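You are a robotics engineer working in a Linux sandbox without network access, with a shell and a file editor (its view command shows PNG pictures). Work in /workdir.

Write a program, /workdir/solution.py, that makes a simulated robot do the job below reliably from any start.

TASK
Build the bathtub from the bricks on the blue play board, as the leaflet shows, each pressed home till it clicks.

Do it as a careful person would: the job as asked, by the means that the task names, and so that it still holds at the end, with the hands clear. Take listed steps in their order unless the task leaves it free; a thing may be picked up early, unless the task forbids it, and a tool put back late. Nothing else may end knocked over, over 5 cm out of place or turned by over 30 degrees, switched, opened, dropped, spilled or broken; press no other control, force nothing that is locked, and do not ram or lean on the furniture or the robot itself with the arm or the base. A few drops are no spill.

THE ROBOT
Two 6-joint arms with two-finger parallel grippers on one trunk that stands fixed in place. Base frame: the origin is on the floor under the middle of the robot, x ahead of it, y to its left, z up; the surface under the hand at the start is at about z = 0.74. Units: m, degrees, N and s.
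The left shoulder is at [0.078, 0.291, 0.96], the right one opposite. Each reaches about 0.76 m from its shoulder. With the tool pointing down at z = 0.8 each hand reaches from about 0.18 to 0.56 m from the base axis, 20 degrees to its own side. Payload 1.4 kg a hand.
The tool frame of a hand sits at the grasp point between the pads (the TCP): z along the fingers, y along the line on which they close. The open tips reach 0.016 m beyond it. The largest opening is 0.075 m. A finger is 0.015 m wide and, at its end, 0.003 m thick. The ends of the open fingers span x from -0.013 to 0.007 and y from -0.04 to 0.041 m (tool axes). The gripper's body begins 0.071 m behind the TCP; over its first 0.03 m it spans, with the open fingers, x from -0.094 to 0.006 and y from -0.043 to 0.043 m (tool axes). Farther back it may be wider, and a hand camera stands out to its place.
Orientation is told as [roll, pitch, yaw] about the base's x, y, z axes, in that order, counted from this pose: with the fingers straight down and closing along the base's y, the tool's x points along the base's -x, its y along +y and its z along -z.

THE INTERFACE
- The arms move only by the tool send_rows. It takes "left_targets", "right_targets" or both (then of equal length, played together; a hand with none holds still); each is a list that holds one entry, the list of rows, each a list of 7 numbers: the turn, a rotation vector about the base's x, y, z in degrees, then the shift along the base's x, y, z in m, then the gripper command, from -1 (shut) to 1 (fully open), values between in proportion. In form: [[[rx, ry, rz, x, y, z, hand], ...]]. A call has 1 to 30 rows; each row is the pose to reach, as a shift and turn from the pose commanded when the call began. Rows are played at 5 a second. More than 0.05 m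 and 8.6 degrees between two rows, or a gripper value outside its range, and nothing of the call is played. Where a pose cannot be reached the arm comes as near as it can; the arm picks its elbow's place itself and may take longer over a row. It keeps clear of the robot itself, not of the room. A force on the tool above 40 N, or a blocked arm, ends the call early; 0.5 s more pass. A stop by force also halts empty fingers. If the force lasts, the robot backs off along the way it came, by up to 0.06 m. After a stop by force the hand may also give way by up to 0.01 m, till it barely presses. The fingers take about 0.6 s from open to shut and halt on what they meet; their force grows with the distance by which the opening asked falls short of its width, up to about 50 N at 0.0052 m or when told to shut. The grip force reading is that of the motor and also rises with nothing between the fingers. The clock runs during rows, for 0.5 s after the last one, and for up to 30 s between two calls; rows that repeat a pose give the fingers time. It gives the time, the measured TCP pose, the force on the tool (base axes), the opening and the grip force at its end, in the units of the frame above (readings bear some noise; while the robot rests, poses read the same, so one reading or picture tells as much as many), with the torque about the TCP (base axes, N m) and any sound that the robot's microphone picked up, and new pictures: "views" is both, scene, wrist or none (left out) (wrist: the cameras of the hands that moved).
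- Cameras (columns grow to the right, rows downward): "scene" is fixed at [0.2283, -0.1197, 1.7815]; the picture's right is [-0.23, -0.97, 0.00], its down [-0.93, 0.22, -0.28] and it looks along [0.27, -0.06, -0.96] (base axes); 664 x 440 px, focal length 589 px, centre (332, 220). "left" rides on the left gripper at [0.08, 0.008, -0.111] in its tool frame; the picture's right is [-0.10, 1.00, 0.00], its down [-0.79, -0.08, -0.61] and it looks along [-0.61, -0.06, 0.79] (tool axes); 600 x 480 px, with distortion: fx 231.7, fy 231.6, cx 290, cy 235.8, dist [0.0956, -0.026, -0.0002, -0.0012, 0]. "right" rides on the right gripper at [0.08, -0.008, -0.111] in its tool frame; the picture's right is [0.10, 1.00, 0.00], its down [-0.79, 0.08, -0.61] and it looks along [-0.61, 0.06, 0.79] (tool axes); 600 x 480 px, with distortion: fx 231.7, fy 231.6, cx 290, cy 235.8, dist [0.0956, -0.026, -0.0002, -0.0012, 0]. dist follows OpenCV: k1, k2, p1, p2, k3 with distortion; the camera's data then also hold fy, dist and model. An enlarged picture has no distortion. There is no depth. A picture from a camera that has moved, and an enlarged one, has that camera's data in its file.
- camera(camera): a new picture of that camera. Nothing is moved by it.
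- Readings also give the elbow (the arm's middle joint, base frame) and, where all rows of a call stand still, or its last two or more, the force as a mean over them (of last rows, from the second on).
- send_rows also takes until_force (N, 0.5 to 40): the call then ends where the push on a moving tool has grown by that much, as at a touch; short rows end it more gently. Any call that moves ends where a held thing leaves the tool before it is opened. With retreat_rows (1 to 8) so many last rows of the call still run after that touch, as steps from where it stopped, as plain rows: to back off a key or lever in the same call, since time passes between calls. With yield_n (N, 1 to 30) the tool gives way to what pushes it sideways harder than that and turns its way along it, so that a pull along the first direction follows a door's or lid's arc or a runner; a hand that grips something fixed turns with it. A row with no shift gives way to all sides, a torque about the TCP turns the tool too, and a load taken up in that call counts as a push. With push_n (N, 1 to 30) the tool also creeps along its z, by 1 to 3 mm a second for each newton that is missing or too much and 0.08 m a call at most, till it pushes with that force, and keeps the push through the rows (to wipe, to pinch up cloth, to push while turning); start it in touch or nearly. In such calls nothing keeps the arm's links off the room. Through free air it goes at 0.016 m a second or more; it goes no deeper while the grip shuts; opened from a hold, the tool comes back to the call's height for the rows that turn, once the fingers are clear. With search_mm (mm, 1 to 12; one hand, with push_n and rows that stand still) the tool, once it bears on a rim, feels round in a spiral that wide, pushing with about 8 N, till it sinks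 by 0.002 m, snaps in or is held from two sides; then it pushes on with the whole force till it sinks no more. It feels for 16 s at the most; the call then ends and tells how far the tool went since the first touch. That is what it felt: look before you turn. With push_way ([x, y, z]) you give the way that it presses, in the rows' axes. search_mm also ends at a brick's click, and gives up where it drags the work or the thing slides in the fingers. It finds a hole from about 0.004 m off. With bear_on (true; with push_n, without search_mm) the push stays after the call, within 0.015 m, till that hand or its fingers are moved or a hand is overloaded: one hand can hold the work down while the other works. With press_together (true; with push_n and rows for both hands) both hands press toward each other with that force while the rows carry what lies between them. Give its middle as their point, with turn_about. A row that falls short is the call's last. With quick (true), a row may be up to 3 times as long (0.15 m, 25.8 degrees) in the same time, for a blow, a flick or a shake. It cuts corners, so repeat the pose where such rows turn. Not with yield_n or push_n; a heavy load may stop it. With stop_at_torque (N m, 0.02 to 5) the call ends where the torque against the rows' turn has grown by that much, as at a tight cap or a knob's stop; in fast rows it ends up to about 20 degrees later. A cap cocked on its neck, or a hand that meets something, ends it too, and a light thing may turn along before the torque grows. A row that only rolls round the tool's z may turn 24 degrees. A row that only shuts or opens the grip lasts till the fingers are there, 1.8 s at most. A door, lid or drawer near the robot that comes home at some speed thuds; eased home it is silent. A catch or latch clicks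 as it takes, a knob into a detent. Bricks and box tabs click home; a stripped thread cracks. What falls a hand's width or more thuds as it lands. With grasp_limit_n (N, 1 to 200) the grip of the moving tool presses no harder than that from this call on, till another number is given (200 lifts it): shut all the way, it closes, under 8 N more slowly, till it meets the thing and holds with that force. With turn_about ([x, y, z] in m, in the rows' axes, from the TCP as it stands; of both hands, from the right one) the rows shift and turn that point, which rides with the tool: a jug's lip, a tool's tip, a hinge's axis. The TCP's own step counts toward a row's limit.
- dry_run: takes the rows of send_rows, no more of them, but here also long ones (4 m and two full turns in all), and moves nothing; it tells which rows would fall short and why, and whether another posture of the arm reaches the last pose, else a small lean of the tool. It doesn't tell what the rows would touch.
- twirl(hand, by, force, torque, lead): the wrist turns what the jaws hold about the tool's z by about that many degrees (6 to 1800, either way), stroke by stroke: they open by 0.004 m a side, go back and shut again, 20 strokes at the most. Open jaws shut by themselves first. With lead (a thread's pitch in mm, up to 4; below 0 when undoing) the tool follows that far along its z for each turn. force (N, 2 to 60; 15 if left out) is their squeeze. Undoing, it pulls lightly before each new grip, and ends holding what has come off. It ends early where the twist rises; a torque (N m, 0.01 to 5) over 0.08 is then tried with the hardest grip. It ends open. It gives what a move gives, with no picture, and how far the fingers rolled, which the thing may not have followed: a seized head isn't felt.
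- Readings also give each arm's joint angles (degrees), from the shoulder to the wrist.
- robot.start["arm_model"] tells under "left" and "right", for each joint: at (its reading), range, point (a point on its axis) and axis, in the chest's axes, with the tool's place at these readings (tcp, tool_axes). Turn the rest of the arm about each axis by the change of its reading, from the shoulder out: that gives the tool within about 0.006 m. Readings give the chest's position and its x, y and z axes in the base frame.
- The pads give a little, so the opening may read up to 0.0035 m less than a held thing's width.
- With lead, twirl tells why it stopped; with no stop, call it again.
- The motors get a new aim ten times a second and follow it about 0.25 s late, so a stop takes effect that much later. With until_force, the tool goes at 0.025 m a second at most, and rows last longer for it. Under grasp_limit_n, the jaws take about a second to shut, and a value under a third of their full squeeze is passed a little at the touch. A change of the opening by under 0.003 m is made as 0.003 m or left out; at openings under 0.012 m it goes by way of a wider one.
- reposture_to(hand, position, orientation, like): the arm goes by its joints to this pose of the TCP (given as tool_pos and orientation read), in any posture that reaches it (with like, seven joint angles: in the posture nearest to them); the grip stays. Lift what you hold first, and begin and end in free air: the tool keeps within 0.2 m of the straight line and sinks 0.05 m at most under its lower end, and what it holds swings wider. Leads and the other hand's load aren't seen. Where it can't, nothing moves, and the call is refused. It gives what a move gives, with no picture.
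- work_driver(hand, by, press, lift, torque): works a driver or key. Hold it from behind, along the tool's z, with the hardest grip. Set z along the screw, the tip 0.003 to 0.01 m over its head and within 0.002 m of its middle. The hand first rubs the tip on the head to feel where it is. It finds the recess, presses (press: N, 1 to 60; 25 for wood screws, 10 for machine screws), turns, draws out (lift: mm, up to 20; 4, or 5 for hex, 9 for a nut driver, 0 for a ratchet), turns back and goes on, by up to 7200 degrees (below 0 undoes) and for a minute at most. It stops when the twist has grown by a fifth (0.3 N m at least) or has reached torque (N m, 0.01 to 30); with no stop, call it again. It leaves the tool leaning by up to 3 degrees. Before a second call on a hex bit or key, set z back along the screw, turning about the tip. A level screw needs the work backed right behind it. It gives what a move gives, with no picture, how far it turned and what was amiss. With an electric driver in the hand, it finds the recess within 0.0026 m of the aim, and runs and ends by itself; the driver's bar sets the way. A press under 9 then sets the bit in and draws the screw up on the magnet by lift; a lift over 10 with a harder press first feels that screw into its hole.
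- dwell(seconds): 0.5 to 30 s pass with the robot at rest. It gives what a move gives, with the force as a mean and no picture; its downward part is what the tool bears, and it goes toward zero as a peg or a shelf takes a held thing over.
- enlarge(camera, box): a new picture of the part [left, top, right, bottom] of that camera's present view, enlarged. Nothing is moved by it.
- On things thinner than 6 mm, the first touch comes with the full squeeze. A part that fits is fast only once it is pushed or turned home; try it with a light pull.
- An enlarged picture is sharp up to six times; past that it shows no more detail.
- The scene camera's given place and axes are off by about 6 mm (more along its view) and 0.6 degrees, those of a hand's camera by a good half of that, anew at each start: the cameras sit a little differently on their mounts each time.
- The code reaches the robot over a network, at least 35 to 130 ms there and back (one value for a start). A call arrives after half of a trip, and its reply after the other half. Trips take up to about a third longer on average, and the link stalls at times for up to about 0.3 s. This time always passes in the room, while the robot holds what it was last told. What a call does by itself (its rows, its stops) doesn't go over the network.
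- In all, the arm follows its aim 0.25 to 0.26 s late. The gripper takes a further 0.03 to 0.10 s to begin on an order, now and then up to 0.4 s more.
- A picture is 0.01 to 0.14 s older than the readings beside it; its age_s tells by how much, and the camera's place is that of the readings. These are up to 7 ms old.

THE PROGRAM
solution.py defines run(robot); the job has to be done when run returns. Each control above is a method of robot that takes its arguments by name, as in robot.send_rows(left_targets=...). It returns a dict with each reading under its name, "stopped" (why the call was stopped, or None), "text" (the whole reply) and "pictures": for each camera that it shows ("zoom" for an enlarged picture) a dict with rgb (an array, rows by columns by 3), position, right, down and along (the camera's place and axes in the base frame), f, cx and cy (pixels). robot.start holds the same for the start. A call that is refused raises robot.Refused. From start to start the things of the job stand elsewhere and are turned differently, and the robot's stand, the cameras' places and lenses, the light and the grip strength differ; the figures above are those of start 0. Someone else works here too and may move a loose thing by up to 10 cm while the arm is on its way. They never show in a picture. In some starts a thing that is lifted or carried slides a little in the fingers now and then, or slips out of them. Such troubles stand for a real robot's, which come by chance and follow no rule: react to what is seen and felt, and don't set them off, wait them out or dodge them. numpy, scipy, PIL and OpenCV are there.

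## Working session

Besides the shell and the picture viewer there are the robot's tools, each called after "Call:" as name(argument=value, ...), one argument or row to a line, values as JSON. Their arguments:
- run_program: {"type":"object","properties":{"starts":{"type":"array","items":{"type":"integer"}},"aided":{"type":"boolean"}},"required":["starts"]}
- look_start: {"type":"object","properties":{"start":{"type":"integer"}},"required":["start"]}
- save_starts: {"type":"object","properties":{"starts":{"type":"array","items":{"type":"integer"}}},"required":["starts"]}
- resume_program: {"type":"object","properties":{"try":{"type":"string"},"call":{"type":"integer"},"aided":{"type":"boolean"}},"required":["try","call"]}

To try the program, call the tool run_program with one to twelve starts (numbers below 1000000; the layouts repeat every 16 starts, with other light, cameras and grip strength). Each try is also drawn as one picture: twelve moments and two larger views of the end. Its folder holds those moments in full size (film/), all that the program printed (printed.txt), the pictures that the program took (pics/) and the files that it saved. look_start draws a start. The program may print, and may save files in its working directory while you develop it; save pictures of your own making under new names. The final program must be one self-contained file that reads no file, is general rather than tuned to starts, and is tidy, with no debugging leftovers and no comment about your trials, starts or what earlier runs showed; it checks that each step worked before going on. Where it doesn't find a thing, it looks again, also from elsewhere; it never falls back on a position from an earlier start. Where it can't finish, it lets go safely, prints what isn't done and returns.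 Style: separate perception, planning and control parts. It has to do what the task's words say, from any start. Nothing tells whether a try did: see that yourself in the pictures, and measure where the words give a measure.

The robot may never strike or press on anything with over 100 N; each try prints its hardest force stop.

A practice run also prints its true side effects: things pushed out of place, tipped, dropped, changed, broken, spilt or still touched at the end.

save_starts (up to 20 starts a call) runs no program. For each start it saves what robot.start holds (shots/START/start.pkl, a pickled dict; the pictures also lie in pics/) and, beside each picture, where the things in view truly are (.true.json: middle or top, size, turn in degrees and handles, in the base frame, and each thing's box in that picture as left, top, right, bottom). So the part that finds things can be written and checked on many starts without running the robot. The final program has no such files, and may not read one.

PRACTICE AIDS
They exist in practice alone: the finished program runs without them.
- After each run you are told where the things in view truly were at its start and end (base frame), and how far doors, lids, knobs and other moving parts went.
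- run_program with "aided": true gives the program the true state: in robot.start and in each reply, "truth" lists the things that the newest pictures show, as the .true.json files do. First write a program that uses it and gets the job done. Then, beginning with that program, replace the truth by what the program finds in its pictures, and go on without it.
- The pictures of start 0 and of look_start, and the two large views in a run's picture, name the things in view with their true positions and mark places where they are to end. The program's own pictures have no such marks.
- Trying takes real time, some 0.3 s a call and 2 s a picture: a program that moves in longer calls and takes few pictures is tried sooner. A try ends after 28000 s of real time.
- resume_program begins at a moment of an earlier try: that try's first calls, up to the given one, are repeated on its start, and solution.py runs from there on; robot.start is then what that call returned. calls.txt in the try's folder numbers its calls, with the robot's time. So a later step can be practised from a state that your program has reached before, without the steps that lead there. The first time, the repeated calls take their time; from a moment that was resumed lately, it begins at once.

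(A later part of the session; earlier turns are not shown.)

```bash
cd /workdir/dev; wc -l *.py; cat g0_geom.py g0b_bricks.py
```

```text
    88 g0_geom.py
    92 g0b_bricks.py
   387 g1_vision.py
    89 g2_kin.py
   468 g3_survey.py
   359 g4_plan.py
   229 g5_arm.py
   384 g6_build.py
    22 kin0.py
    15 mont.py
    14 plot.py
     8 rec.py
    47 replay.py
    27 util.py
    21 x_arm0.py
    43 x_arm1.py
   594 x_base.py
    40 x_dev.py
    88 x_tail.py
  3015 total
from copy import copy
from dataclasses import dataclass, field
from functools import cache
from itertools import islice, product

import cv2
import numpy as np
from scipy.spatial.transform import Rotation

cv2.setNumThreads(1)

# =============================================================================
# Geometry (millimetres and degrees; a pose is a 4 x 4 matrix)
# =============================================================================

X, Y, Z = np.eye(3)


def pose(rotation=None, position=(0, 0, 0)):
    result = np.eye(4)
    if rotation is not None:
        result[:3, :3] = rotation
    result[:3, 3] = position
    return result


def shift(x=0.0, y=0.0, z=0.0):
    return pose(None, (x, y, z))


def turn(vector):
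    """Rotation matrix of a rotation vector in degrees."""
    return cv2.Rodrigues(np.radians(np.asarray(vector, float)))[0]


def turn_of(rotation):
    return Rotation.from_matrix(rotation).as_rotvec(degrees=True)


def spin(axis, angle):
    return pose(turn(axis * angle))


def inverse(p):
    return pose(p[:3, :3].T, -p[:3, :3].T @ p[:3, 3])


def apply(p, points):
    return np.asarray(points, float) @ p[:3, :3].T + p[:3, 3]


def unit(v):
    return v / (np.linalg.norm(v, axis=-1, keepdims=True) + 1e-12)


def norm(v):
    return float(np.linalg.norm(v))


def wrap(angle, period=360.0):
    return (angle + period / 2) % period - period / 2


def heading(v):
    return float(np.degrees(np.arctan2(v[1], v[0])))


def angle_between(a, b):
    return float(np.degrees(np.arccos(np.clip(unit(a) @ unit(b), -1, 1))))


def turn_onto(a, b):
    """The smallest rotation that takes direction a to direction b."""
    return turn(unit(np.cross(a, b)) * angle_between(a, b))


def difference(a, b):
    """Shift and turn (in the outer frame) that lead from pose b to pose a."""
    return np.r_[a[:3, 3] - b[:3, 3], turn_of(a[:3, :3] @ b[:3, :3].T)]


def nudged(p, step):
    return pose(turn(step[3:]) @ p[:3, :3], p[:3, 3] + step[:3])


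def blend(a, b, share):
    return nudged(a, share * difference(b, a))



# =============================================================================
# The bricks and the leaflet
# =============================================================================

PITCH, BRICK, PLATE = 16.0, 19.2, 6.4
STUD_HEIGHT, STUD_RADIUS, HOLE_RADIUS, PLAY = 4.15, 4.63, 2.9, 0.3
TABLE, BOARD = 740.0, 747.0
COLOURS = {"green": (10, 65, 22), "yellow": (170, 115, 10), "white": (190, 190, 190), "blue": (10, 40, 115),
           "pink": (170, 85, 115), "brown": (60, 35, 25), "purple": (55, 25, 100), "grey": (85, 85, 85),
           "red": (130, 15, 20)}


@dataclass(frozen=True)
class Kind:
    """A sort of brick. Its frame lies in the middle of its underside, with x along its length."""

    colour: str
    studs_x: int
    studs_y: int
    height: float
    round: bool = False

    def __str__(self):
        shape = "round brick" if self.round else "plate" if self.height == PLATE else "brick"
        return f"{self.colour} {self.studs_y}x{self.studs_x} {shape}"

    @property
    def half(self):
        return np.array([self.studs_x * PITCH / 2 - PLAY, self.studs_y * PITCH / 2 - PLAY, self.height / 2])

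    @property
    def studs(self):
        return np.array([[(i - (self.studs_x - 1) / 2) * PITCH, (j - (self.studs_y - 1) / 2) * PITCH, 0]
                         for i in range(self.studs_x) for j in range(self.studs_y)])

    @property
    def corners(self):
        return np.array(list(product((-1, 1), (-1, 1), (0, 2)))) * self.half

    @property
    def symmetry(self):
        """The smallest turn about its upright that leaves it looking the same."""
        return 180 if self.studs_x != self.studs_y else 90 if self.studs_x > 1 else 1


BASE = Kind("green", 10, 6, PLATE)
FOOT = Kind("yellow", 4, 2, BRICK)
FLOOR = Kind("white", 8, 2, PLATE)
WATER = Kind("blue", 3, 2, PLATE)
SIDE = Kind("white", 6, 1, BRICK)
END = Kind("white", 4, 1, BRICK)
BATHER = Kind("pink", 2, 2, BRICK, True)
TRAY = Kind("brown", 4, 1, PLATE)
SOAP = Kind("purple", 2, 1, BRICK)
PIPE = Kind("grey", 2, 1, BRICK)
HOT = Kind("red", 1, 1, BRICK, True)
COLD = Kind("blue", 1, 1, BRICK, True)
SPOUT = Kind("grey", 2, 2, BRICK)


@dataclass(frozen=True)
class Step:
    """A brick's place on the base: the column and row of its middle, and its height in plates."""

    number: int
    kind: Kind
    column: float
    row: float
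    level: int
    crosswise: bool = False

    @property
    def place(self):
        return pose(turn(90 * self.crosswise * Z),
                    ((self.column - 4.5) * PITCH, (self.row - 2.5) * PITCH, self.level * PLATE))


LEAFLET = [
    Step(2, FOOT, 2.5, 2.5, 1, True), Step(2, FOOT, 6.5, 2.5, 1, True),
    Step(3, FLOOR, 4.5, 1.5, 4), Step(3, FLOOR, 4.5, 3.5, 4),
    Step(4, WATER, 3, 2.5, 5), Step(4, WATER, 6, 2.5, 5),
    Step(5, SIDE, 4.5, 4, 5), Step(5, SIDE, 4.5, 1, 5),
    Step(6, END, 1, 2.5, 5, True), Step(6, END, 8, 2.5, 5, True),
    Step(7, BATHER, 3.5, 2.5, 6), Step(7, TRAY, 6, 2.5, 8, True),
    Step(8, SOAP, 6, 2.5, 9, True), Step(8, PIPE, 8, 2.5, 8, True),
    Step(9, COLD, 8, 4, 8), Step(9, HOT, 8, 1, 8),
    Step(10, PIPE, 8, 2.5, 11, True),
    Step(11, SPOUT, 7.5, 2.5, 14),
]
KINDS = [BASE, *dict.fromkeys(step.kind for step in LEAFLET)]
```

```bash
cd /workdir/dev; cat g6_build.py
```

```text
# =============================================================================
# Control: the job
# =============================================================================


PRESSING = (29, 38)


class Builder:
    """Finds the bricks, brings each within the right arm's reach, and sets it on the base."""

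    def __init__(self, robot):
        self.right, self.left = self.arms = Arm(robot, "right"), Arm(robot, "left")
        self.scene, self.built = Scene(), 0
        self.active, self.calibrated, self.held, self.seated = None, set(), None, None

    # ---- Moving about ----

    def travel(self, arm, goal, opening=None):
        """Move one arm to a pose over all parts, after the other arm has made room."""
        if self.active is not arm:
            other = self.left if arm is self.right else self.right
            other.follow(route(other, self.scene, resting(other), other.opening))
            self.active = arm
        scene, load = self.scene, []
        if self.held is not None:
            scene = scene.without(self.held.part)
            load = [apply(inverse(self.held.hold), self.held.part.model.edges[::8, :3])]
        arm.follow(route(arm, scene, goal, max(arm.opening, opening or 0, arm.width), load), opening)
        if self.held is not None and arm.width < self.held.grasp.width - 5:
            raise Setback(f"the {self.held.part.kind} slipped out")

    # ---- Looking ----

    def view_from(self, arm, bearing):
        self.travel(arm, lookout(arm, bearing), WIDEST if arm not in self.calibrated else 6)
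        if arm not in self.calibrated:
            if arm.calibrate():
                self.calibrated.add(arm)
            arm.rest(6)
        view = arm.top_view()
        found = find_upright(view, self.built)
        board = self.scene.board
        change = levelling([(part.place, in_room_axes(fit.information, view.camera),
                             BOARD if board is None else board.ground(part.middle)) for part, fit in found.items()],
                           arm.pose[:3, 3], (5, 3, 3))
        arm.correct(change @ arm.pose)
        view.camera = change @ view.camera
        for part in found:
            part.place = change @ part.place
        keep(view, found)
        return view, list(found)

    def survey(self, near=None):
        """Look the table over till all bricks are known, first around a point if one is given."""
        scene, views, used = self.scene, [], self.built + (self.seated is not None)
        for part in scene.parts:
            part.fresh = False
        for offset in (0, 12):
            stations = [(arm, bearing + offset) for arm in (self.left, self.right) for bearing in LOOKOUTS[arm.side]]
            if near is not None:
                stations.sort(key=lambda s: abs(heading(near[:2] - s[0].kinematics.foot) - s[1])
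                              + norm(near[:2] - s[0].kinematics.foot) / 10)
            for station in stations:
                views.append(self.view_from(*station))
                if near is None and station is not stations[-1]:
                    continue
                scene.board = scene.board or find_board([board_rim(*view) for view in views])
                if scene.board is None:
                    continue
                for view, parts in views:
                    scene.take_in(view, [grounded(view, part, scene.board) for part in parts], used)
                for view, _ in views:
                    for kind in scene.missing(used):
                        if kind != BASE:
                            scene.take_in(view, find_toppled(view, kind, scene.parts, scene.board), used)
                views = []
                log('survey', 'missing', [str(k) for k in scene.missing(used)])
                if not scene.missing(used):
                    return

    def sight(self, arm, part, reach, picture=None, screens=()):
        """Find a part near its known place, and mend that place and the arm's error by it."""
        if picture is None:
            picture = arm.picture(apply(part.place, part.model.corners + np.sign(part.model.corners - part.model.centre)
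                                        * [reach + 4, reach + 4, 2]))
        back = inverse(picture.camera)
        screens = [*screens, *((other.model, back @ other.place) for other in self.scene.parts
                               if other is not part and (self.held is None or other is not self.held.part)
                               and norm(other.middle - part.middle) < 130)]
        tilt = 1.5 if part.level else 4
        prior = belief(back @ part.place, back[:3, :3], (15, 15, 4), (tilt, tilt, 6))
        turns = (0, -4, 4) if reach > 10 and part.kind.studs_x > 2 else (0,)
        fit = track(picture, part.model, back @ part.place, reach, prior, screens, turns)
        show(picture, fit, 'sight')
        if fit.score < 0.5:
            self.scene.loose = self.scene.without(part).loose
            raise Setback(f"the {part.kind} is not where it was")
        found = Part(part.kind, picture.camera @ fit.place, part.model)
        up = up_axis(part.place)
        if part.level and angle_between(found.place[:3, :3] @ up, Z) < 5:
            pivot = shift(*arm.pose[:3, 3])
            change = pivot @ pose(turn_onto(found.place[:3, :3] @ up, Z)) @ inverse(pivot)
            change = shift(0, 0, part.middle[2] - apply(change, found.middle)[2]) @ change
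            arm.correct(change @ arm.pose)
            found.place, picture.camera = change @ found.place, change @ picture.camera
        else:
            part.level = False
        moved = found.middle - part.middle
        log('  sight', part.kind, 'score %.2f/%.2f' % (fit.score, fit.weakest), 'moved', moved, 'yaw %.1f' % difference(found.place, part.place)[5], 'E', arm.error)
        for other in self.scene.loose:
            if other is not part and other.view is part.view is not None and norm(moved) < 14:
                other.place = shift(*moved[:2]) @ other.place
        part.place = found.place
        return norm(moved)

    def sight_held(self, arm, picture, reach, screens=()):
        """Measure how the held part sits in the fingers."""
        held = self.held
        mask_gripper(picture, arm.tool_in_camera, arm.width, inner_faces=False)
        place = arm.tool_in_camera @ inverse(held.hold)
        prior = belief(place, arm.tool_in_camera[:3, :3], (5, 2, 5), (2, 5, 2))
        fit = track(picture, held.part.model, place, reach, prior, screens)
        show(picture, fit, 'held')
        log('  held score %.2f/%.2f' % (fit.score, fit.weakest), difference(inverse(arm.tool_in_camera) @ fit.place, inverse(held.grasp.shut)), 'w %.1f' % arm.width)
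        if fit.score > 0.45:
            held.hold = inverse(fit.place) @ arm.tool_in_camera
        return fit.score > 0.45

    # ---- Picking up and setting down ----

    def pick(self, arm, part, grasp):
        """Take a part; False if it turns out to lie so that another grasp has to be planned."""
        def error():
            return apply(inverse(part.place @ grasp.hold), arm.pose[:3, 3])

        log('PICK', part.kind, arm.side, 'at', part.middle, 'tilt %.0f' % part.tilt, 'studs' * grasp.by_studs, 'tool z', (part.place @ grasp.hold)[:3, 2], 't', arm.reply['time'])
        self.travel(arm, backed_off(part.place @ grasp.hold, 40), grasp.opening)
        self.sight(arm, part, 24)
        if not self.scene.without(part).admits(part.place @ grasp.hold, grasp.opening, 0.5) \
                or arm.margin(part.place @ grasp.hold) < 0.5:
            return False
        if grasp.opening - grasp.width < 11.8 or norm(error()[:2]) > 7:
            arm.glide(backed_off(part.place @ grasp.hold, 9 if grasp.by_studs else 22))
            self.sight(arm, part, 6)
            log('  mouth', error())
        allowed = np.array([1.8, 1.5 if grasp.by_studs else 3.5, 1.4])
        arm.glide(shift(0, 0, -2.5 * grasp.lands) @ part.place @ grasp.hold, pace=6, free=not grasp.lands)
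        for _ in range(8):
            self.sight(arm, part, 6)
            log('  at', error())
            if (np.abs(error()) < allowed).all():
                break
            miss = difference(arm.pose, part.place @ grasp.hold)
            arm.trim(arm.pose[:3, 3], 0.7 * np.r_[miss[:3], 0], False, grasp.lands)
            allowed += [0.2, 0.15, 0.2]
        else:
            arm.glide(backed_off(part.place @ grasp.hold, 40))
            return False
        hold = grasp.shut @ shift(*error() * [1, 0, 1])
        arm.rest(0, rows=3)
        log('  shut w %.1f of %.1f' % (arm.width, grasp.width), arm.reply[arm.side + '_grip_force'])
        self.held = Held(part, grasp, hold, part.place)
        if not -5 < arm.width - grasp.width < 2.5:
            self.held = None
            arm.rest(grasp.opening, rows=3)
            arm.glide(backed_off(arm.pose, 40))
            raise Setback(f"the fingers did not close on the {part.kind}")
        lifted = shift(0, 0, 14) @ arm.pose
        arm.glide(lifted, backed_off(lifted, 12), pace=13)
        return True

    def set_down(self, arm, place):
        held = self.held
        part = held.part
        self.travel(arm, shift(0, 0, 22) @ place @ held.hold)
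        self.sight_held(arm, arm.picture(apply(arm.pose @ inverse(held.hold), part.model.corners * 1.3 - 3 * Z)), 8)
        arm.lower(place @ held.hold)
        part.place = arm.pose @ inverse(held.hold)
        log('DOWN', part.kind, difference(part.place, place), 't', arm.reply['time'])
        part.place = settled(part, self.scene.board, part.middle + 1000 * Z)
        part.level, part.view, self.held = True, None, None
        arm.rest(held.grasp.opening, rows=3)
        arm.glide(backed_off(arm.pose, 12), backed_off(arm.pose, 40))

    def ferry(self, part, spots, arms=None, yaws=range(0, 360, 20)):
        plan = plan_ferry(arms or self.arms, self.scene, part, spots, yaws)
        if plan is None:
            raise Setback(f"there is no way to move the {part.kind}")
        arm, grasp, place = plan
        if self.pick(arm, part, grasp):
            self.set_down(arm, place)
            return True
        return False

    def park(self, part):
        middle = (part.middle + self.scene.tub.middle) / 2
        return self.ferry(part, parking_spots(self.right, self.scene, middle))

    # ---- Building ----

    def prepare_site(self):
        """Bring the base to where the right arm reaches all of it with its tool upright."""
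        tub = self.scene.tub
        site = sites(self.right, self.scene)[0]
        for part in in_the_way(self.scene, site):
            self.park(part)
        if self.ferry(tub, [site[:3, 3]], [self.right], (-90,) if self.built else (-90, 90)):
            if not self.built and tub.place[1, 0] > 0:
                tub.place = tub.place @ spin(Z, 180)

    def site_is_good(self):
        tub = self.scene.tub
        return (tub.level and (self.scene.board.ground(apply(tub.place, BASE.corners * [1, 0.8, 1])) == BOARD).all()
                and all(self.right.margin(shift(0, 0, 15) @ tub.place @ step.place @ building_grasps(step)[0].hold) > 1
                        for step in LEAFLET[self.built:]))

    def gauge(self, step, reach, brick=None):
        """Where the held brick, or one that lies on the tub, is from its place, seen in one picture of both."""
        arm, tub = self.right, self.scene.tub
        place = arm.pose @ inverse(self.held.hold) if brick is None else brick.place
        span = np.maximum(step.kind.half[:2] + 6, 42) + reach
        around = np.array(list(product((-span[0], span[0]), (-span[1], span[1]), (0, 20))))
        model = model_of(step.kind)
        picture = arm.picture(np.vstack([apply(tub.place @ step.place, around), apply(place, model.corners)]))
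        in_tub = inverse(tub.place) @ place
        self.sight(arm, tub, reach, picture, [(model, inverse(picture.camera) @ place)])
        back = inverse(picture.camera)
        if brick is None:
            if not self.sight_held(arm, picture, min(reach, 8), [(tub.model, back @ tub.place)]):
                raise Setback(f"the {step.kind} does not sit in the fingers as it should")
            place = arm.pose @ inverse(self.held.hold)
        else:
            guess = back @ tub.place @ in_tub
            fit = track(picture, model, guess, reach, belief(guess, back[:3, :3], (3, 3, 3), (2, 2, 2)),
                        [(tub.model, back @ tub.place)])
            show(picture, fit, 'seated')
            if fit.score < 0.45:
                self.seated = None
                raise Setback(f"the {step.kind} is not on its place")
            place = brick.place = picture.camera @ fit.place
        reading = Reading(step, tub.place @ step.place, place, picture.camera[:3, 3])
        log(' gauge', reading.error, 'h %.2f lean %.2f' % (reading.centred_height, reading.lean), 't', arm.reply['time'], 'rt %.0f' % (time.time() - T0))
        return reading

    def over_seat(self, step, height, shy=0.0):
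        """The tool's pose with the held brick over its place, shy of the bricks beside it."""
        away = -shy * sum((direction for direction, _ in walls(step)), np.zeros(3))
        return self.scene.tub.place @ shift(*away + height * Z) @ step.place @ self.held.hold

    def set_brick(self, step):
        """Bring the held brick onto its studs and press it home."""
        arm, held = self.right, self.held
        log('SET', step.kind)
        self.travel(arm, self.over_seat(step, max(self.scene.tub.model.high[2] - step.place[2, 3], 0) + 12, 2))
        self.gauge(step, 20)
        if finger_room(step, held.hold, held.grasp) < 0.3 or angle_between(held.hold[:3, 2], -Z) > 7:
            raise Setback(f"the {step.kind} has slid in the fingers")
        wall = max([STUD_HEIGHT] + [height for _, height in walls(step)])
        arm.clicks = 0
        for _ in range(4):
            for height in sorted({wall + 6, STUD_HEIGHT + 6} if wall > 10 else {wall + 5}, reverse=True):
                arm.glide(self.over_seat(step, height, 2 if wall > 10 else 0.6), free=height > wall)
                self.gauge(step, 5)
            reading = self.engage(step)
            if reading is not None:
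                self.release()
                return self.confirm(step, reading)
        raise Setback(f"the {step.kind} would not go onto its studs")

    def engage(self, step):
        """Hop the held brick about till the studs enter it, and press; the last reading, or None to begin anew."""
        arm = self.right
        levels = np.array([STUD_HEIGHT, *(height + extra for _, height in walls(step) for extra in (0, STUD_HEIGHT))])
        bias, doubt, level, hopped = 0.4, 1.2, np.inf, False
        arm.glide(self.over_seat(step, -1, 0.3), pace=5, free=False)
        for _ in range(14):
            reading = self.gauge(step, 4)
            if arm.clicks:
                return reading
            if reading.may_be_engaged(bias, doubt):
                for force in PRESSING:
                    arm.press(reading.middle_of(np.vstack(footings(step))), force, -reading.error[3:])
                    reading, hopped = self.gauge(step, 4), False
                    if arm.clicks or not reading.may_be_engaged(bias, doubt):
                        break
                if arm.clicks or reading.may_be_engaged(bias, doubt, 3.5):
                    return reading
            height = reading.error[2] - reading.lean - bias
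            last, level = level, levels[np.abs(levels - height).argmin()]
            if abs(height - level) < 1.5:
                bias, doubt = bias + height - level, 0.4
            else:
                level = height
            if norm(reading.error[:2]) > 4.5 or norm(reading.error[3:5]) > 2:
                return None
            if STUD_HEIGHT + 1.5 < level < last - 1.5 and (last < np.inf or level not in levels):
                arm.glide(self.over_seat(step, -1), pace=5, free=False)
                hopped = False
            else:
                log('   hop', reading.miss(level), 'level %.1f bias %.2f lift %.2f' % (level, bias, arm.lift), arm.slack[:, 3:].ravel())
                arm.trim(reading.place[:3, 3], reading.miss(level), hopped and level == last, True)
                hopped = True
        return None

    def release(self):
        """Let go of the held brick at its place on the tub."""
        arm, held = self.right, self.held
        brick = self.seated = held.part
        brick.place, brick.level, brick.view, self.held = arm.pose @ inverse(held.hold), False, None, None
        self.scene.loose.remove(brick)
        arm.rest(release_opening(held.grasp), rows=3)
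        arm.glide(shift(0, 0, 26) @ arm.pose, pace=9)

    def confirm(self, step, reading=None):
        """Make sure that the brick at its place is home, pressing with the fingertips over each footing if need be."""
        arm, tub, brick = self.right, self.scene.tub, self.seated
        above = shift(0, 0, 30) @ step.place @ building_grasps(step)[0].hold
        if reading is None:
            self.travel(arm, tub.place @ above)
            reading = self.gauge(step, 12, brick)
        for studs in footings(step) * 3:
            if reading.is_home(arm.clicks > 0):
                self.built, self.seated = self.built + 1, None
                tub.model = tub_model(self.built)
                log('DONE', self.built, 'clicks', arm.clicks, 't', arm.reply['time'], 'call', arm.robot.calls, 'rt %.0f' % (time.time() - T0))
                return
            if norm(reading.aside(np.clip(reading.centred_height, 0, 5))) > 1.2 or reading.twist > 1.2:
                self.scene.loose, self.seated = self.scene.loose + [brick], None
                return
            top = step.place @ shift(*studs.mean(0) + (step.kind.height + STUD_HEIGHT + TIP) * Z)
            arm.glide(pose(tub.place[:3, :3] @ above[:3, :3], (tub.place @ top)[:3, 3] + 14 * Z), opening=0)
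            self.gauge(step, 6, brick)
            arm.lower(pose(tub.place[:3, :3] @ above[:3, :3], (tub.place @ top)[:3, 3]))
            log(' tips', arm.pose[:3, 3] - (tub.place @ top)[:3, 3])
            arm.press(apply(arm.pose, TIP * Z), PRESSING[1])
            arm.glide(shift(0, 0, 22) @ arm.pose, pace=9)
            reading = self.gauge(step, 6, brick)
        raise Setback(f"the {step.kind} would not go home")

    def recover(self):
        """After a setback: empty the hand, and look again around the place where it happened."""
        arm, held = self.active, self.held
        near = arm.pose[:3, 3]
        if held is not None and arm.width < held.grasp.width - 5:
            self.scene, self.held = self.scene.without(held.part), None
        elif held is not None:
            tub, step = self.scene.tub, LEAFLET[self.built]
            if tub is not None and norm(difference(arm.pose @ inverse(held.hold), tub.place @ step.place)[:3]) < 6:
                return self.release()
            arm.glide(shift(0, 0, 25) @ arm.pose)
            place = plan_set_down(arm, self.scene, held.part, held.grasp, parking_spots(self.right, self.scene, near))
            self.set_down(arm, held.origin if place is None else place)
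            near = held.part.middle
        self.survey(near)

    def advance(self):
        """Do the next thing that the job needs."""
        step = LEAFLET[self.built]
        if self.seated is not None and self.scene.tub is not None:
            return self.confirm(step)
        if self.scene.tub is None or not any(part.kind == step.kind for part in self.scene.loose):
            raise Setback(f"the {BASE if self.scene.tub is None else step.kind} is not in sight")
        if not self.site_is_good():
            return self.prepare_site()
        parts = [part for part in self.scene.loose if part.kind == step.kind]
        for part in parts:
            plan = plan_direct(self.right, self.scene, part, step)
            if plan is not None:
                grasp, part.place = plan
                if self.pick(self.right, part, grasp):
                    self.set_brick(step)
                return
        self.park(min(parts, key=lambda part: norm(part.middle - self.scene.tub.middle)))


@dataclass
class Held:
    part: Part
    grasp: Grasp
    hold: np.ndarray
    origin: np.ndarray
```

```bash
cd /workdir/dev; cat g1_vision.py
```

```text
# =============================================================================
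# Perception: fitting the edges of known shapes to pictures
# =============================================================================

OUTLINE, STUD_RIM, HOLE_RIM, STUD_SIDE = range(4)
GAMMA = 2.2


class Model:
    """Edges and solids of one brick or of several that are stacked square to each other."""

    def __init__(self, members, spacing=2.0, rim_points=12):
        self.members = members
        boxes, cylinders, edges = [], [], []
        for index, (kind, place) in enumerate(members):
            centre = place[:3, 3]
            half = np.abs(place[:3, :3] @ kind.half)
            top = centre[2] + kind.height
            if kind.round:
                cylinders.append([*centre[:2], half[0], centre[2], top, index, OUTLINE])
                count = int(2 * np.pi * half[0] / spacing)
                edges += [self._circle(centre[:2], z, half[0], count, OUTLINE, index) for z in (centre[2], top)]
            else:
                low, high = centre - half * [1, 1, 0], centre + half * [1, 1, 2]
                boxes.append([low, high])
                edges += self._box_edges(low, high, spacing, index)
            for stud in apply(place, kind.studs):
                cylinders.append([*stud[:2], STUD_RADIUS, top, top + STUD_HEIGHT, index, STUD_SIDE])
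                edges.append(self._circle(stud[:2], top + STUD_HEIGHT, STUD_RADIUS, rim_points, STUD_RIM, index))
                edges.append(self._circle(stud[:2], top + STUD_HEIGHT, HOLE_RADIUS, rim_points, HOLE_RIM, index))
        self.boxes = np.array(boxes, np.float32).reshape(-1, 2, 3)
        cylinders = np.array(cylinders, np.float32)
        feet = np.c_[cylinders[:, :2], cylinders[:, 3] + 1]
        self.cylinders = cylinders[~self._in_boxes(feet)]
        edges = np.vstack(edges)
        self.edges = edges[~self._in_boxes(edges[:, :3])]
        self.low, self.high = self.edges[:, :3].min(0), self.edges[:, :3].max(0)
        self.centre = (self.low + self.high) / 2
        self.corners = np.array(list(product(*zip(self.low, self.high))))

    @staticmethod
    def _circle(centre, z, radius, count, label, index):
        a = (np.arange(count) + 0.5) * 2 * np.pi / count
        rows = np.zeros((count, 8))
        rows[:, 0], rows[:, 1], rows[:, 2] = centre[0] + radius * np.cos(a), centre[1] + radius * np.sin(a), z
        rows[:, 3], rows[:, 4], rows[:, 6], rows[:, 7] = -np.sin(a), np.cos(a), label, index
        return rows

    @staticmethod
    def _box_edges(low, high, spacing, index):
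        result = []
        for axis in range(3):
            a, b = [i for i in range(3) if i != axis]
            count = max(2, int((high[axis] - low[axis] - 2) / spacing))
            for u in (low[a], high[a]):
                for v in (low[b], high[b]):
                    rows = np.zeros((count, 8))
                    rows[:, axis] = np.linspace(low[axis] + 1.5, high[axis] - 1.5, count)
                    rows[:, a], rows[:, b], rows[:, 3 + axis], rows[:, 7] = u, v, 1, index
                    result.append(rows)
        return result

    def _in_boxes(self, points):
        p = points[:, None]
        return ((p > self.boxes[:, 0] + 0.3) & (p < self.boxes[:, 1] - 0.3)).all(2).any(1)

    def hides(self, points, eye, grow=-0.12):
        """Which points the model's solids hide from the eye (both in the model's frame)."""
        p = np.asarray(points, np.float32)
        d = unit(np.asarray(eye, np.float32) - p).astype(np.float32)
        d[np.abs(d) < 1e-6] = 1e-6
        hidden = np.zeros(len(p), bool)
        for low, high in self.boxes:
            t0, t1 = (low - grow - p) / d, (high + grow - p) / d
            leave = np.maximum(t0, t1).min(1)
            hidden |= (np.minimum(t0, t1).max(1) < leave) & (leave > 0)
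        rest = np.flatnonzero(~hidden)
        p, d, c = p[rest, :, None], d[rest, :, None], self.cylinders.T
        ox, oy = p[:, 0] - c[0], p[:, 1] - c[1]
        flat = d[:, 0] ** 2 + d[:, 1] ** 2
        room = (c[2] + grow) ** 2 * flat - (ox * d[:, 1] - oy * d[:, 0]) ** 2
        i, j = np.nonzero(room > 0)
        p, d, flat = p[i, :, 0], d[i, :, 0], flat[i, 0]
        middle, reach = -(ox[i, j] * d[:, 0] + oy[i, j] * d[:, 1]) / flat, np.sqrt(room[i, j]) / flat
        t0, t1 = (c[3, j] - grow - p[:, 2]) / d[:, 2], (c[4, j] + grow - p[:, 2]) / d[:, 2]
        leave = np.minimum(middle + reach, np.maximum(t0, t1))
        hit = (np.maximum(middle - reach, np.minimum(t0, t1)) < leave) & (leave > 0)
        hidden[rest[i[hit]]] = True
        return hidden

    def distance(self, points):
        """How far each point is from the model's solids (0 inside)."""
        p, c = np.asarray(points, np.float32)[:, None], self.cylinders
        outside = np.maximum(np.maximum(self.boxes[:, 0] - p, p - self.boxes[:, 1]), 0)
        aside = np.maximum(np.linalg.norm(p[..., :2] - c[:, :2], axis=2) - c[:, 2], 0)
        beyond = np.maximum(np.maximum(c[:, 3] - p[..., 2], p[..., 2] - c[:, 4]), 0)
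        return np.c_[np.linalg.norm(outside, axis=2), np.hypot(aside, beyond)].min(1)

    def seen_from(self, eye):
        """Rows of (point, tangent, label, member) for all edges that face the eye."""
        rows = [self.edges]
        for shares, group in (([0.5], STUD_SIDE), (np.linspace(0.1, 0.9, 8), OUTLINE)):
            c = self.cylinders[self.cylinders[:, 6] == group]
            to_eye = eye[:2] - c[:, :2]
            base = np.arctan2(to_eye[:, 1], to_eye[:, 0])
            spread = np.arccos(np.clip(c[:, 2] / np.linalg.norm(to_eye, axis=1), 0, 1))
            for a in (base + spread, base - spread):
                for share in shares:
                    side = np.zeros((len(c), 8))
                    side[:, 0], side[:, 1] = c[:, 0] + c[:, 2] * np.cos(a), c[:, 1] + c[:, 2] * np.sin(a)
                    side[:, 2], side[:, 5] = c[:, 3] + share * (c[:, 4] - c[:, 3]), 1
                    side[:, 6], side[:, 7] = group, c[:, 5]
                    rows.append(side)
        rows = np.vstack(rows)
        return rows[~self.hides(rows[:, :3], eye)]


class Picture:
    """An undistorted picture, the camera's pose in the room, and its edge strengths."""

    def __init__(self, rgb, f, centre, camera=None):
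        self.rgb, self.f, self.centre, self.camera = np.ascontiguousarray(rgb), f, centre, camera
        self.size = np.array(self.rgb.shape[1::-1])
        self.smooth = cv2.GaussianBlur(self.rgb.astype(np.float32), (0, 0), 0.8) + 14
        self.light = cv2.GaussianBlur((self.rgb.astype(np.float32) + 14) ** GAMMA, (0, 0), 0.8)
        self.blocked = np.zeros(self.rgb.shape[:2], np.uint8)
        self._responses = {}

    @classmethod
    def read(cls, data):
        axes = Rotation.from_matrix(np.array([data["right"], data["down"], data["along"]]).T).as_matrix()
        return cls(data["rgb"], data["f"], np.array([data["cx"], data["cy"]]) - 0.5,
                   pose(axes, 1000 * np.asarray(data["position"])))

    def masked(self, blocked):
        """The same picture with other pixels left out."""
        other = copy(self)
        other.blocked, other._responses = blocked, {}
        return other

    def project(self, points):
        points = np.asarray(points, float)
        return self.f * points[..., :2] / np.maximum(points[..., 2:], 1.0) + self.centre

    def ray(self, pixels):
        flat = (np.asarray(pixels, float) - self.centre) / self.f
        return np.concatenate([flat, np.ones_like(flat[..., :1])], -1)

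    def usable(self, pixels, margin=3):
        inside = ((pixels >= margin) & (pixels < self.size - margin)).all(-1)
        at = np.clip(pixels.round().astype(int), 0, self.size - 1)
        return inside & (self.blocked[at[..., 1], at[..., 0]] == 0)

    def sample(self, image, pixels):
        return cv2.remap(image, pixels.astype(np.float32), None, cv2.INTER_LINEAR, borderMode=cv2.BORDER_REPLICATE)

    def responses(self, step):
        """For eight directions: how clearly an edge with that normal runs through each cell."""
        if step not in self._responses:
            small = np.log(cv2.GaussianBlur(self.smooth, (0, 0), max(0.3, 0.35 * step)))
            gx, gy = cv2.Sobel(small, cv2.CV_32F, 1, 0, scale=1 / 8), cv2.Sobel(small, cv2.CV_32F, 0, 1, scale=1 / 8)
            xx, yy, xy = [cv2.transform(v, np.ones((1, 3), np.float32) / 3) for v in (gx * gx, gy * gy, gx * gy)]
            scale = (self.blocked == 0) / (xx + yy + (0.02 / step ** 0.5) ** 2)
            fields = [cv2.resize((v * scale).astype(np.float32), None, fx=1 / step, fy=1 / step,
                                 interpolation=cv2.INTER_AREA) for v in (xx - yy, 2 * xy)]
            a = np.arange(8) * np.pi / 4
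            self._responses[step] = np.array([fields[0] * np.float32(np.cos(t)) + fields[1] * np.float32(np.sin(t))
                                              for t in a])
        return self._responses[step]


def project_edges(picture, rows, place):
    """Camera points, pixels and picture normals of edge rows of a model at this pose."""
    points = apply(place, rows[:, :3])
    pixels = picture.project(points)
    tangents = picture.project(points + 0.1 * rows[:, 3:6] @ place[:3, :3].T) - pixels
    return points, pixels, unit(tangents[:, ::-1] * [1, -1])


def visible_edges(picture, model, place, screens=()):
    """Edge rows of the model that show in the picture; screens are other (model, pose) pairs."""
    rows = model.seen_from(inverse(place)[:3, 3])
    points = apply(place, rows[:, :3])
    keep = picture.usable(picture.project(points)) & (points[:, 2] > 20)
    for other, other_place in screens:
        back = inverse(other_place)
        keep[keep] = ~other.hides(apply(back, points[keep]), back[:3, 3], grow=0.6)
    return rows[keep]


@dataclass
class Fit:
    place: np.ndarray
    rows: np.ndarray
    support: np.ndarray
    information: np.ndarray

    @property
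    def score(self):
        return float(self.support.mean()) if len(self.support) >= 12 else 0.0

    @property
    def weakest(self):
        """The score of the worst row or column of studs; it is low if the fit is a whole stud off."""
        scores = [self.score]
        for along in self.rows[:, :2].T if self.score else ():
            bands = ((along - along.min()) / PITCH).astype(int)
            scores += [self.support[bands == band].mean() for band in set(bands) if (bands == band).sum() >= 16]
        return min(scores)


def find_edges(picture, pixels, normals, reach):
    """Signed distance to the most likely edge along each normal, and that edge's contrast."""
    steps = np.arange(-reach - 2, reach + 3, dtype=np.float32)
    profile = picture.sample(picture.light, pixels[:, None] + steps[None, :, None] * normals[:, None])
    profile /= profile.mean(1, keepdims=True)
    slope = np.sqrt(((profile[:, 2:] - profile[:, :-2]) ** 2).mean(2)) / (2 * GAMMA)
    before, here, after = slope[:, :-2], slope[:, 1:-1], slope[:, 2:]
    merit = ((here >= before) & (here > after)) * np.sqrt(here) * np.exp(-0.7 * (steps[2:-2] / reach) ** 2)
    index = np.arange(len(pixels)), merit.argmax(1)
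    a, b, c = before[index], here[index], after[index]
    offset = steps[2:-2][index[1]] + np.clip(0.5 * (a - c) / np.minimum(a - 2 * b + c, -1e-9), -0.5, 0.5)
    return offset, b * (merit[index] > 0)


def adjust(sights, place, reach, prior):
    """One round of pulling edge rows onto the picture's edges; sights are (picture, rows) pairs."""
    matches = []
    for picture, rows in sights:
        _, pixels, normals = project_edges(picture, rows, place)
        offset, contrast = find_edges(picture, pixels, normals, reach)
        matches.append((picture, rows[:, :3], pixels + offset[:, None] * normals, normals, clarity(contrast)))
    for width in (0.8, 0.5, 0.35):
        information, pull = np.zeros((6, 6)), np.zeros(6)
        for picture, model_points, found, normals, trust in matches:
            points = apply(place, model_points)
            miss = ((found - picture.project(points)) * normals).sum(1)
            along = picture.f / points[:, 2:] * np.c_[normals, -(normals * points[:, :2]).sum(1) / points[:, 2]]
            jacobian = np.c_[along, np.radians(np.cross(points - place[:3, 3], along))]
            weight = trust / (1 + (miss / (width * reach)) ** 2) ** 2 / (0.5 + 0.25 * reach) ** 2
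            information += jacobian.T @ (weight[:, None] * jacobian)
            pull += jacobian.T @ (weight * miss)
        matrix = information + 0.02 * np.eye(6)
        if prior is not None:
            matrix, pull = matrix + prior[1], pull + prior[1] @ difference(prior[0], place)
        place = nudged(place, np.linalg.solve(matrix, pull))
    return place, information


def clarity(contrast):
    return contrast ** 2 / (contrast ** 2 + 0.012 ** 2)


def support_of(picture, rows, place):
    """For each edge row, from 0 to 1: whether the picture has an edge there."""
    if not len(rows):
        return np.zeros(0)
    _, pixels, normals = project_edges(picture, rows, place)
    offset, contrast = find_edges(picture, pixels, normals, 3)
    return clarity(contrast) * np.exp(-0.5 * (offset / 1.0) ** 2)


def belief(place, axes, shifts, turns):
    """A prior for refine: the pose with its spreads along and about the given axes (camera frame)."""
    information = np.zeros((6, 6))
    information[:3, :3] = axes @ np.diag(np.asarray(shifts, float) ** -2) @ axes.T
    information[3:, 3:] = axes @ np.diag(np.asarray(turns, float) ** -2) @ axes.T
    return place, information


def refine(picture, model, place, reaches=(6, 4, 3, 2), screens=(), prior=None):
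    """Fit the model's pose (camera frame) to the picture's edges."""
    information, rows = np.zeros((6, 6)), None
    for number, reach in enumerate(reaches):
        if number % 2 == 0:
            rows = visible_edges(picture, model, place, screens)
        if len(rows) < 12:
            return Fit(place, rows, np.zeros(len(rows)), information)
        place, information = adjust([(picture, rows)], place, reach, prior)
    return Fit(place, rows, support_of(picture, rows, place), information)


def slide(picture, rows, place, reach, step, weights=None):
    """Edge agreement for every shift of the projected edges within reach (pixels)."""
    cells = int(np.ceil(reach / step))
    maps = picture.responses(step)
    _, pixels, normals = project_edges(picture, rows, place)
    at = ((pixels + 0.5) / step - 0.5).round().astype(int)
    bins = np.round(np.arctan2(normals[:, 1], normals[:, 0]) / (np.pi / 8)).astype(int) % 8
    total = np.zeros((2 * cells + 1, 2 * cells + 1), np.float32)
    weights = np.ones(len(rows)) if weights is None else weights
    height, width = maps.shape[1:]
    for (x, y), b, w in zip(at.tolist(), bins.tolist(), weights.tolist()):
        x0, x1, y0, y1 = max(x - cells, 0), min(x + cells + 1, width), max(y - cells, 0), min(y + cells + 1, height)
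        if x0 < x1 and y0 < y1:
            total[y0 - y + cells:y1 - y + cells, x0 - x + cells:x1 - x + cells] += w * maps[b, y0:y1, x0:x1]
    return total / max(weights.sum(), 1e-9)


def peaks(table, count, step):
    """The best local maxima of a table from slide, as (value, shift in pixels)."""
    rows, columns = np.nonzero(table >= cv2.dilate(table, np.ones((5, 5), np.uint8)))
    order = np.argsort(-table[rows, columns])[:count]
    return [(float(table[rows[i], columns[i]]), step * (np.array([columns[i], rows[i]]) - len(table) // 2))
            for i in order]


def moved_in_view(picture, model, place, pixels):
    """The pose moved across the line of sight so that the model shows shifted by these pixels."""
    centre = apply(place, model.centre)
    return shift(*(np.asarray(pixels) * centre[2] / picture.f), 0) @ place


# A finger in the tool's frame; y counts outward from its pad.
TIP, WIDEST = 16.0, 75.0
FINGER_TIP_OUTER, FINGER_KINK, FINGER_ROOT = (6.6, 2.5, TIP), (5.9, 7.5, -10.8), (6.6, 29.6, -65.4)
FINGER_TIP_FRONT, FINGER_TIP_BACK, FINGER_BACK = (5.1, 0.0, 16.5), (-8.0, 0.0, 15.7), (-41.6, 1.4, -24.0)


def on_finger(points, opening, side):
    return (np.array(points, float) + [0, opening / 2, 0]) * [1, side, 1]


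def finger_edges(opening):
    rows = []
    for side in (-1, 1):
        for a, b, shares in ((FINGER_TIP_OUTER, FINGER_KINK, np.linspace(0.12, 0.9, 14)),
                             (FINGER_KINK, FINGER_ROOT, np.linspace(0.08, 0.7, 14)),
                             (FINGER_TIP_FRONT, FINGER_TIP_BACK, np.linspace(0.2, 0.8, 4 * (opening > 50))),
                             (FINGER_TIP_OUTER, FINGER_TIP_FRONT, np.linspace(0.3, 0.7, 3))):
            a, b = on_finger([a, b], opening, side)
            rows += [[*(a + share * (b - a)), *unit(b - a), OUTLINE, 0] for share in shares]
    return np.array(rows)


def locate_fingers(shots, guess):
    """The tool's pose in the hand camera's frame, from (picture, opening) pairs."""
    sights = []
    for picture, opening in shots:
        rows = finger_edges(opening)
        sights.append((picture, rows[picture.usable(picture.project(apply(guess, rows[:, :3])))]))
    prior, best = belief(guess, np.eye(3), (5, 5, 6), (0.25, 0.25, 0.25)), (0.0, guess)
    for depth in (-8, -4, 0, 4, 8):
        place = nudged(guess, np.r_[depth * unit(guess[:3, 3]), 0, 0, 0])
        table = sum(slide(picture, rows, place, 50, 2) for picture, rows in sights)
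        place = shift(*peaks(table, 1, 2)[0][1] * (place[2, 3] + 10) / sights[0][0].f, 0) @ place
        for reach in (6, 4, 3, 2, 2):
            place = adjust(sights, place, reach, prior)[0]
        score = np.concatenate([support_of(picture, rows, place) for picture, rows in sights]).mean()
        best = max(best, (score, place), key=lambda entry: entry[0])
    return best


def gripper_mask(picture, tool, opening, inner_faces=True):
    """The pixels that the gripper covers; a held brick lies in front of the inner faces."""
    tip = [FINGER_TIP_OUTER, FINGER_TIP_FRONT, FINGER_KINK, (6, 0, -10.8)]
    root = [FINGER_KINK, (6, 0, -10.8), FINGER_ROOT, (6.6, 2, -65.4)]
    if inner_faces:
        tip, root = tip + [FINGER_TIP_BACK, FINGER_BACK], root + [FINGER_BACK, (-80, 3, -62), (-80, 29, -62)]
    solids = [on_finger(part, opening, side) for part in (tip, root) for side in (-1, 1)]
    solids.append(np.array([(x, y, z) for x in (9, -94) for y in (-70, 70) for z in (-61, -75)], float))
    mask = np.zeros_like(picture.blocked)
    for solid in solids:
        corners = np.clip(picture.project(apply(tool, solid)), -2e4, 2e4).round().astype(np.int32)
        cv2.fillConvexPoly(mask, cv2.convexHull(corners), 1)
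    margin = int(3 + 0.4 * picture.f / 150)
    return cv2.dilate(mask, np.ones((2 * margin + 1, 2 * margin + 1), np.uint8))


def finger_back(z):
    """Where a finger's slanted back is along the tool's x."""
    return FINGER_TIP_BACK[0] - 0.84 * (TIP - z)


class Fingers:
    """Screens those edges of a held brick that lie under the pads or behind the fingers."""

    def __init__(self, picture, tool, opening):
        self.tool, self.opening = tool, opening
        self.picture = picture.masked(gripper_mask(picture, tool, opening, inner_faces=False))

    def hides(self, points, eye, grow):
        x, y, z = points.T
        pinched = (np.abs(np.abs(y) - self.opening / 2) < 1.5) & (z < TIP + 1) & (x > finger_back(z) - 1.5)
        return (x < 7.5) & (pinched | ~self.picture.usable(self.picture.project(apply(self.tool, points))))
```

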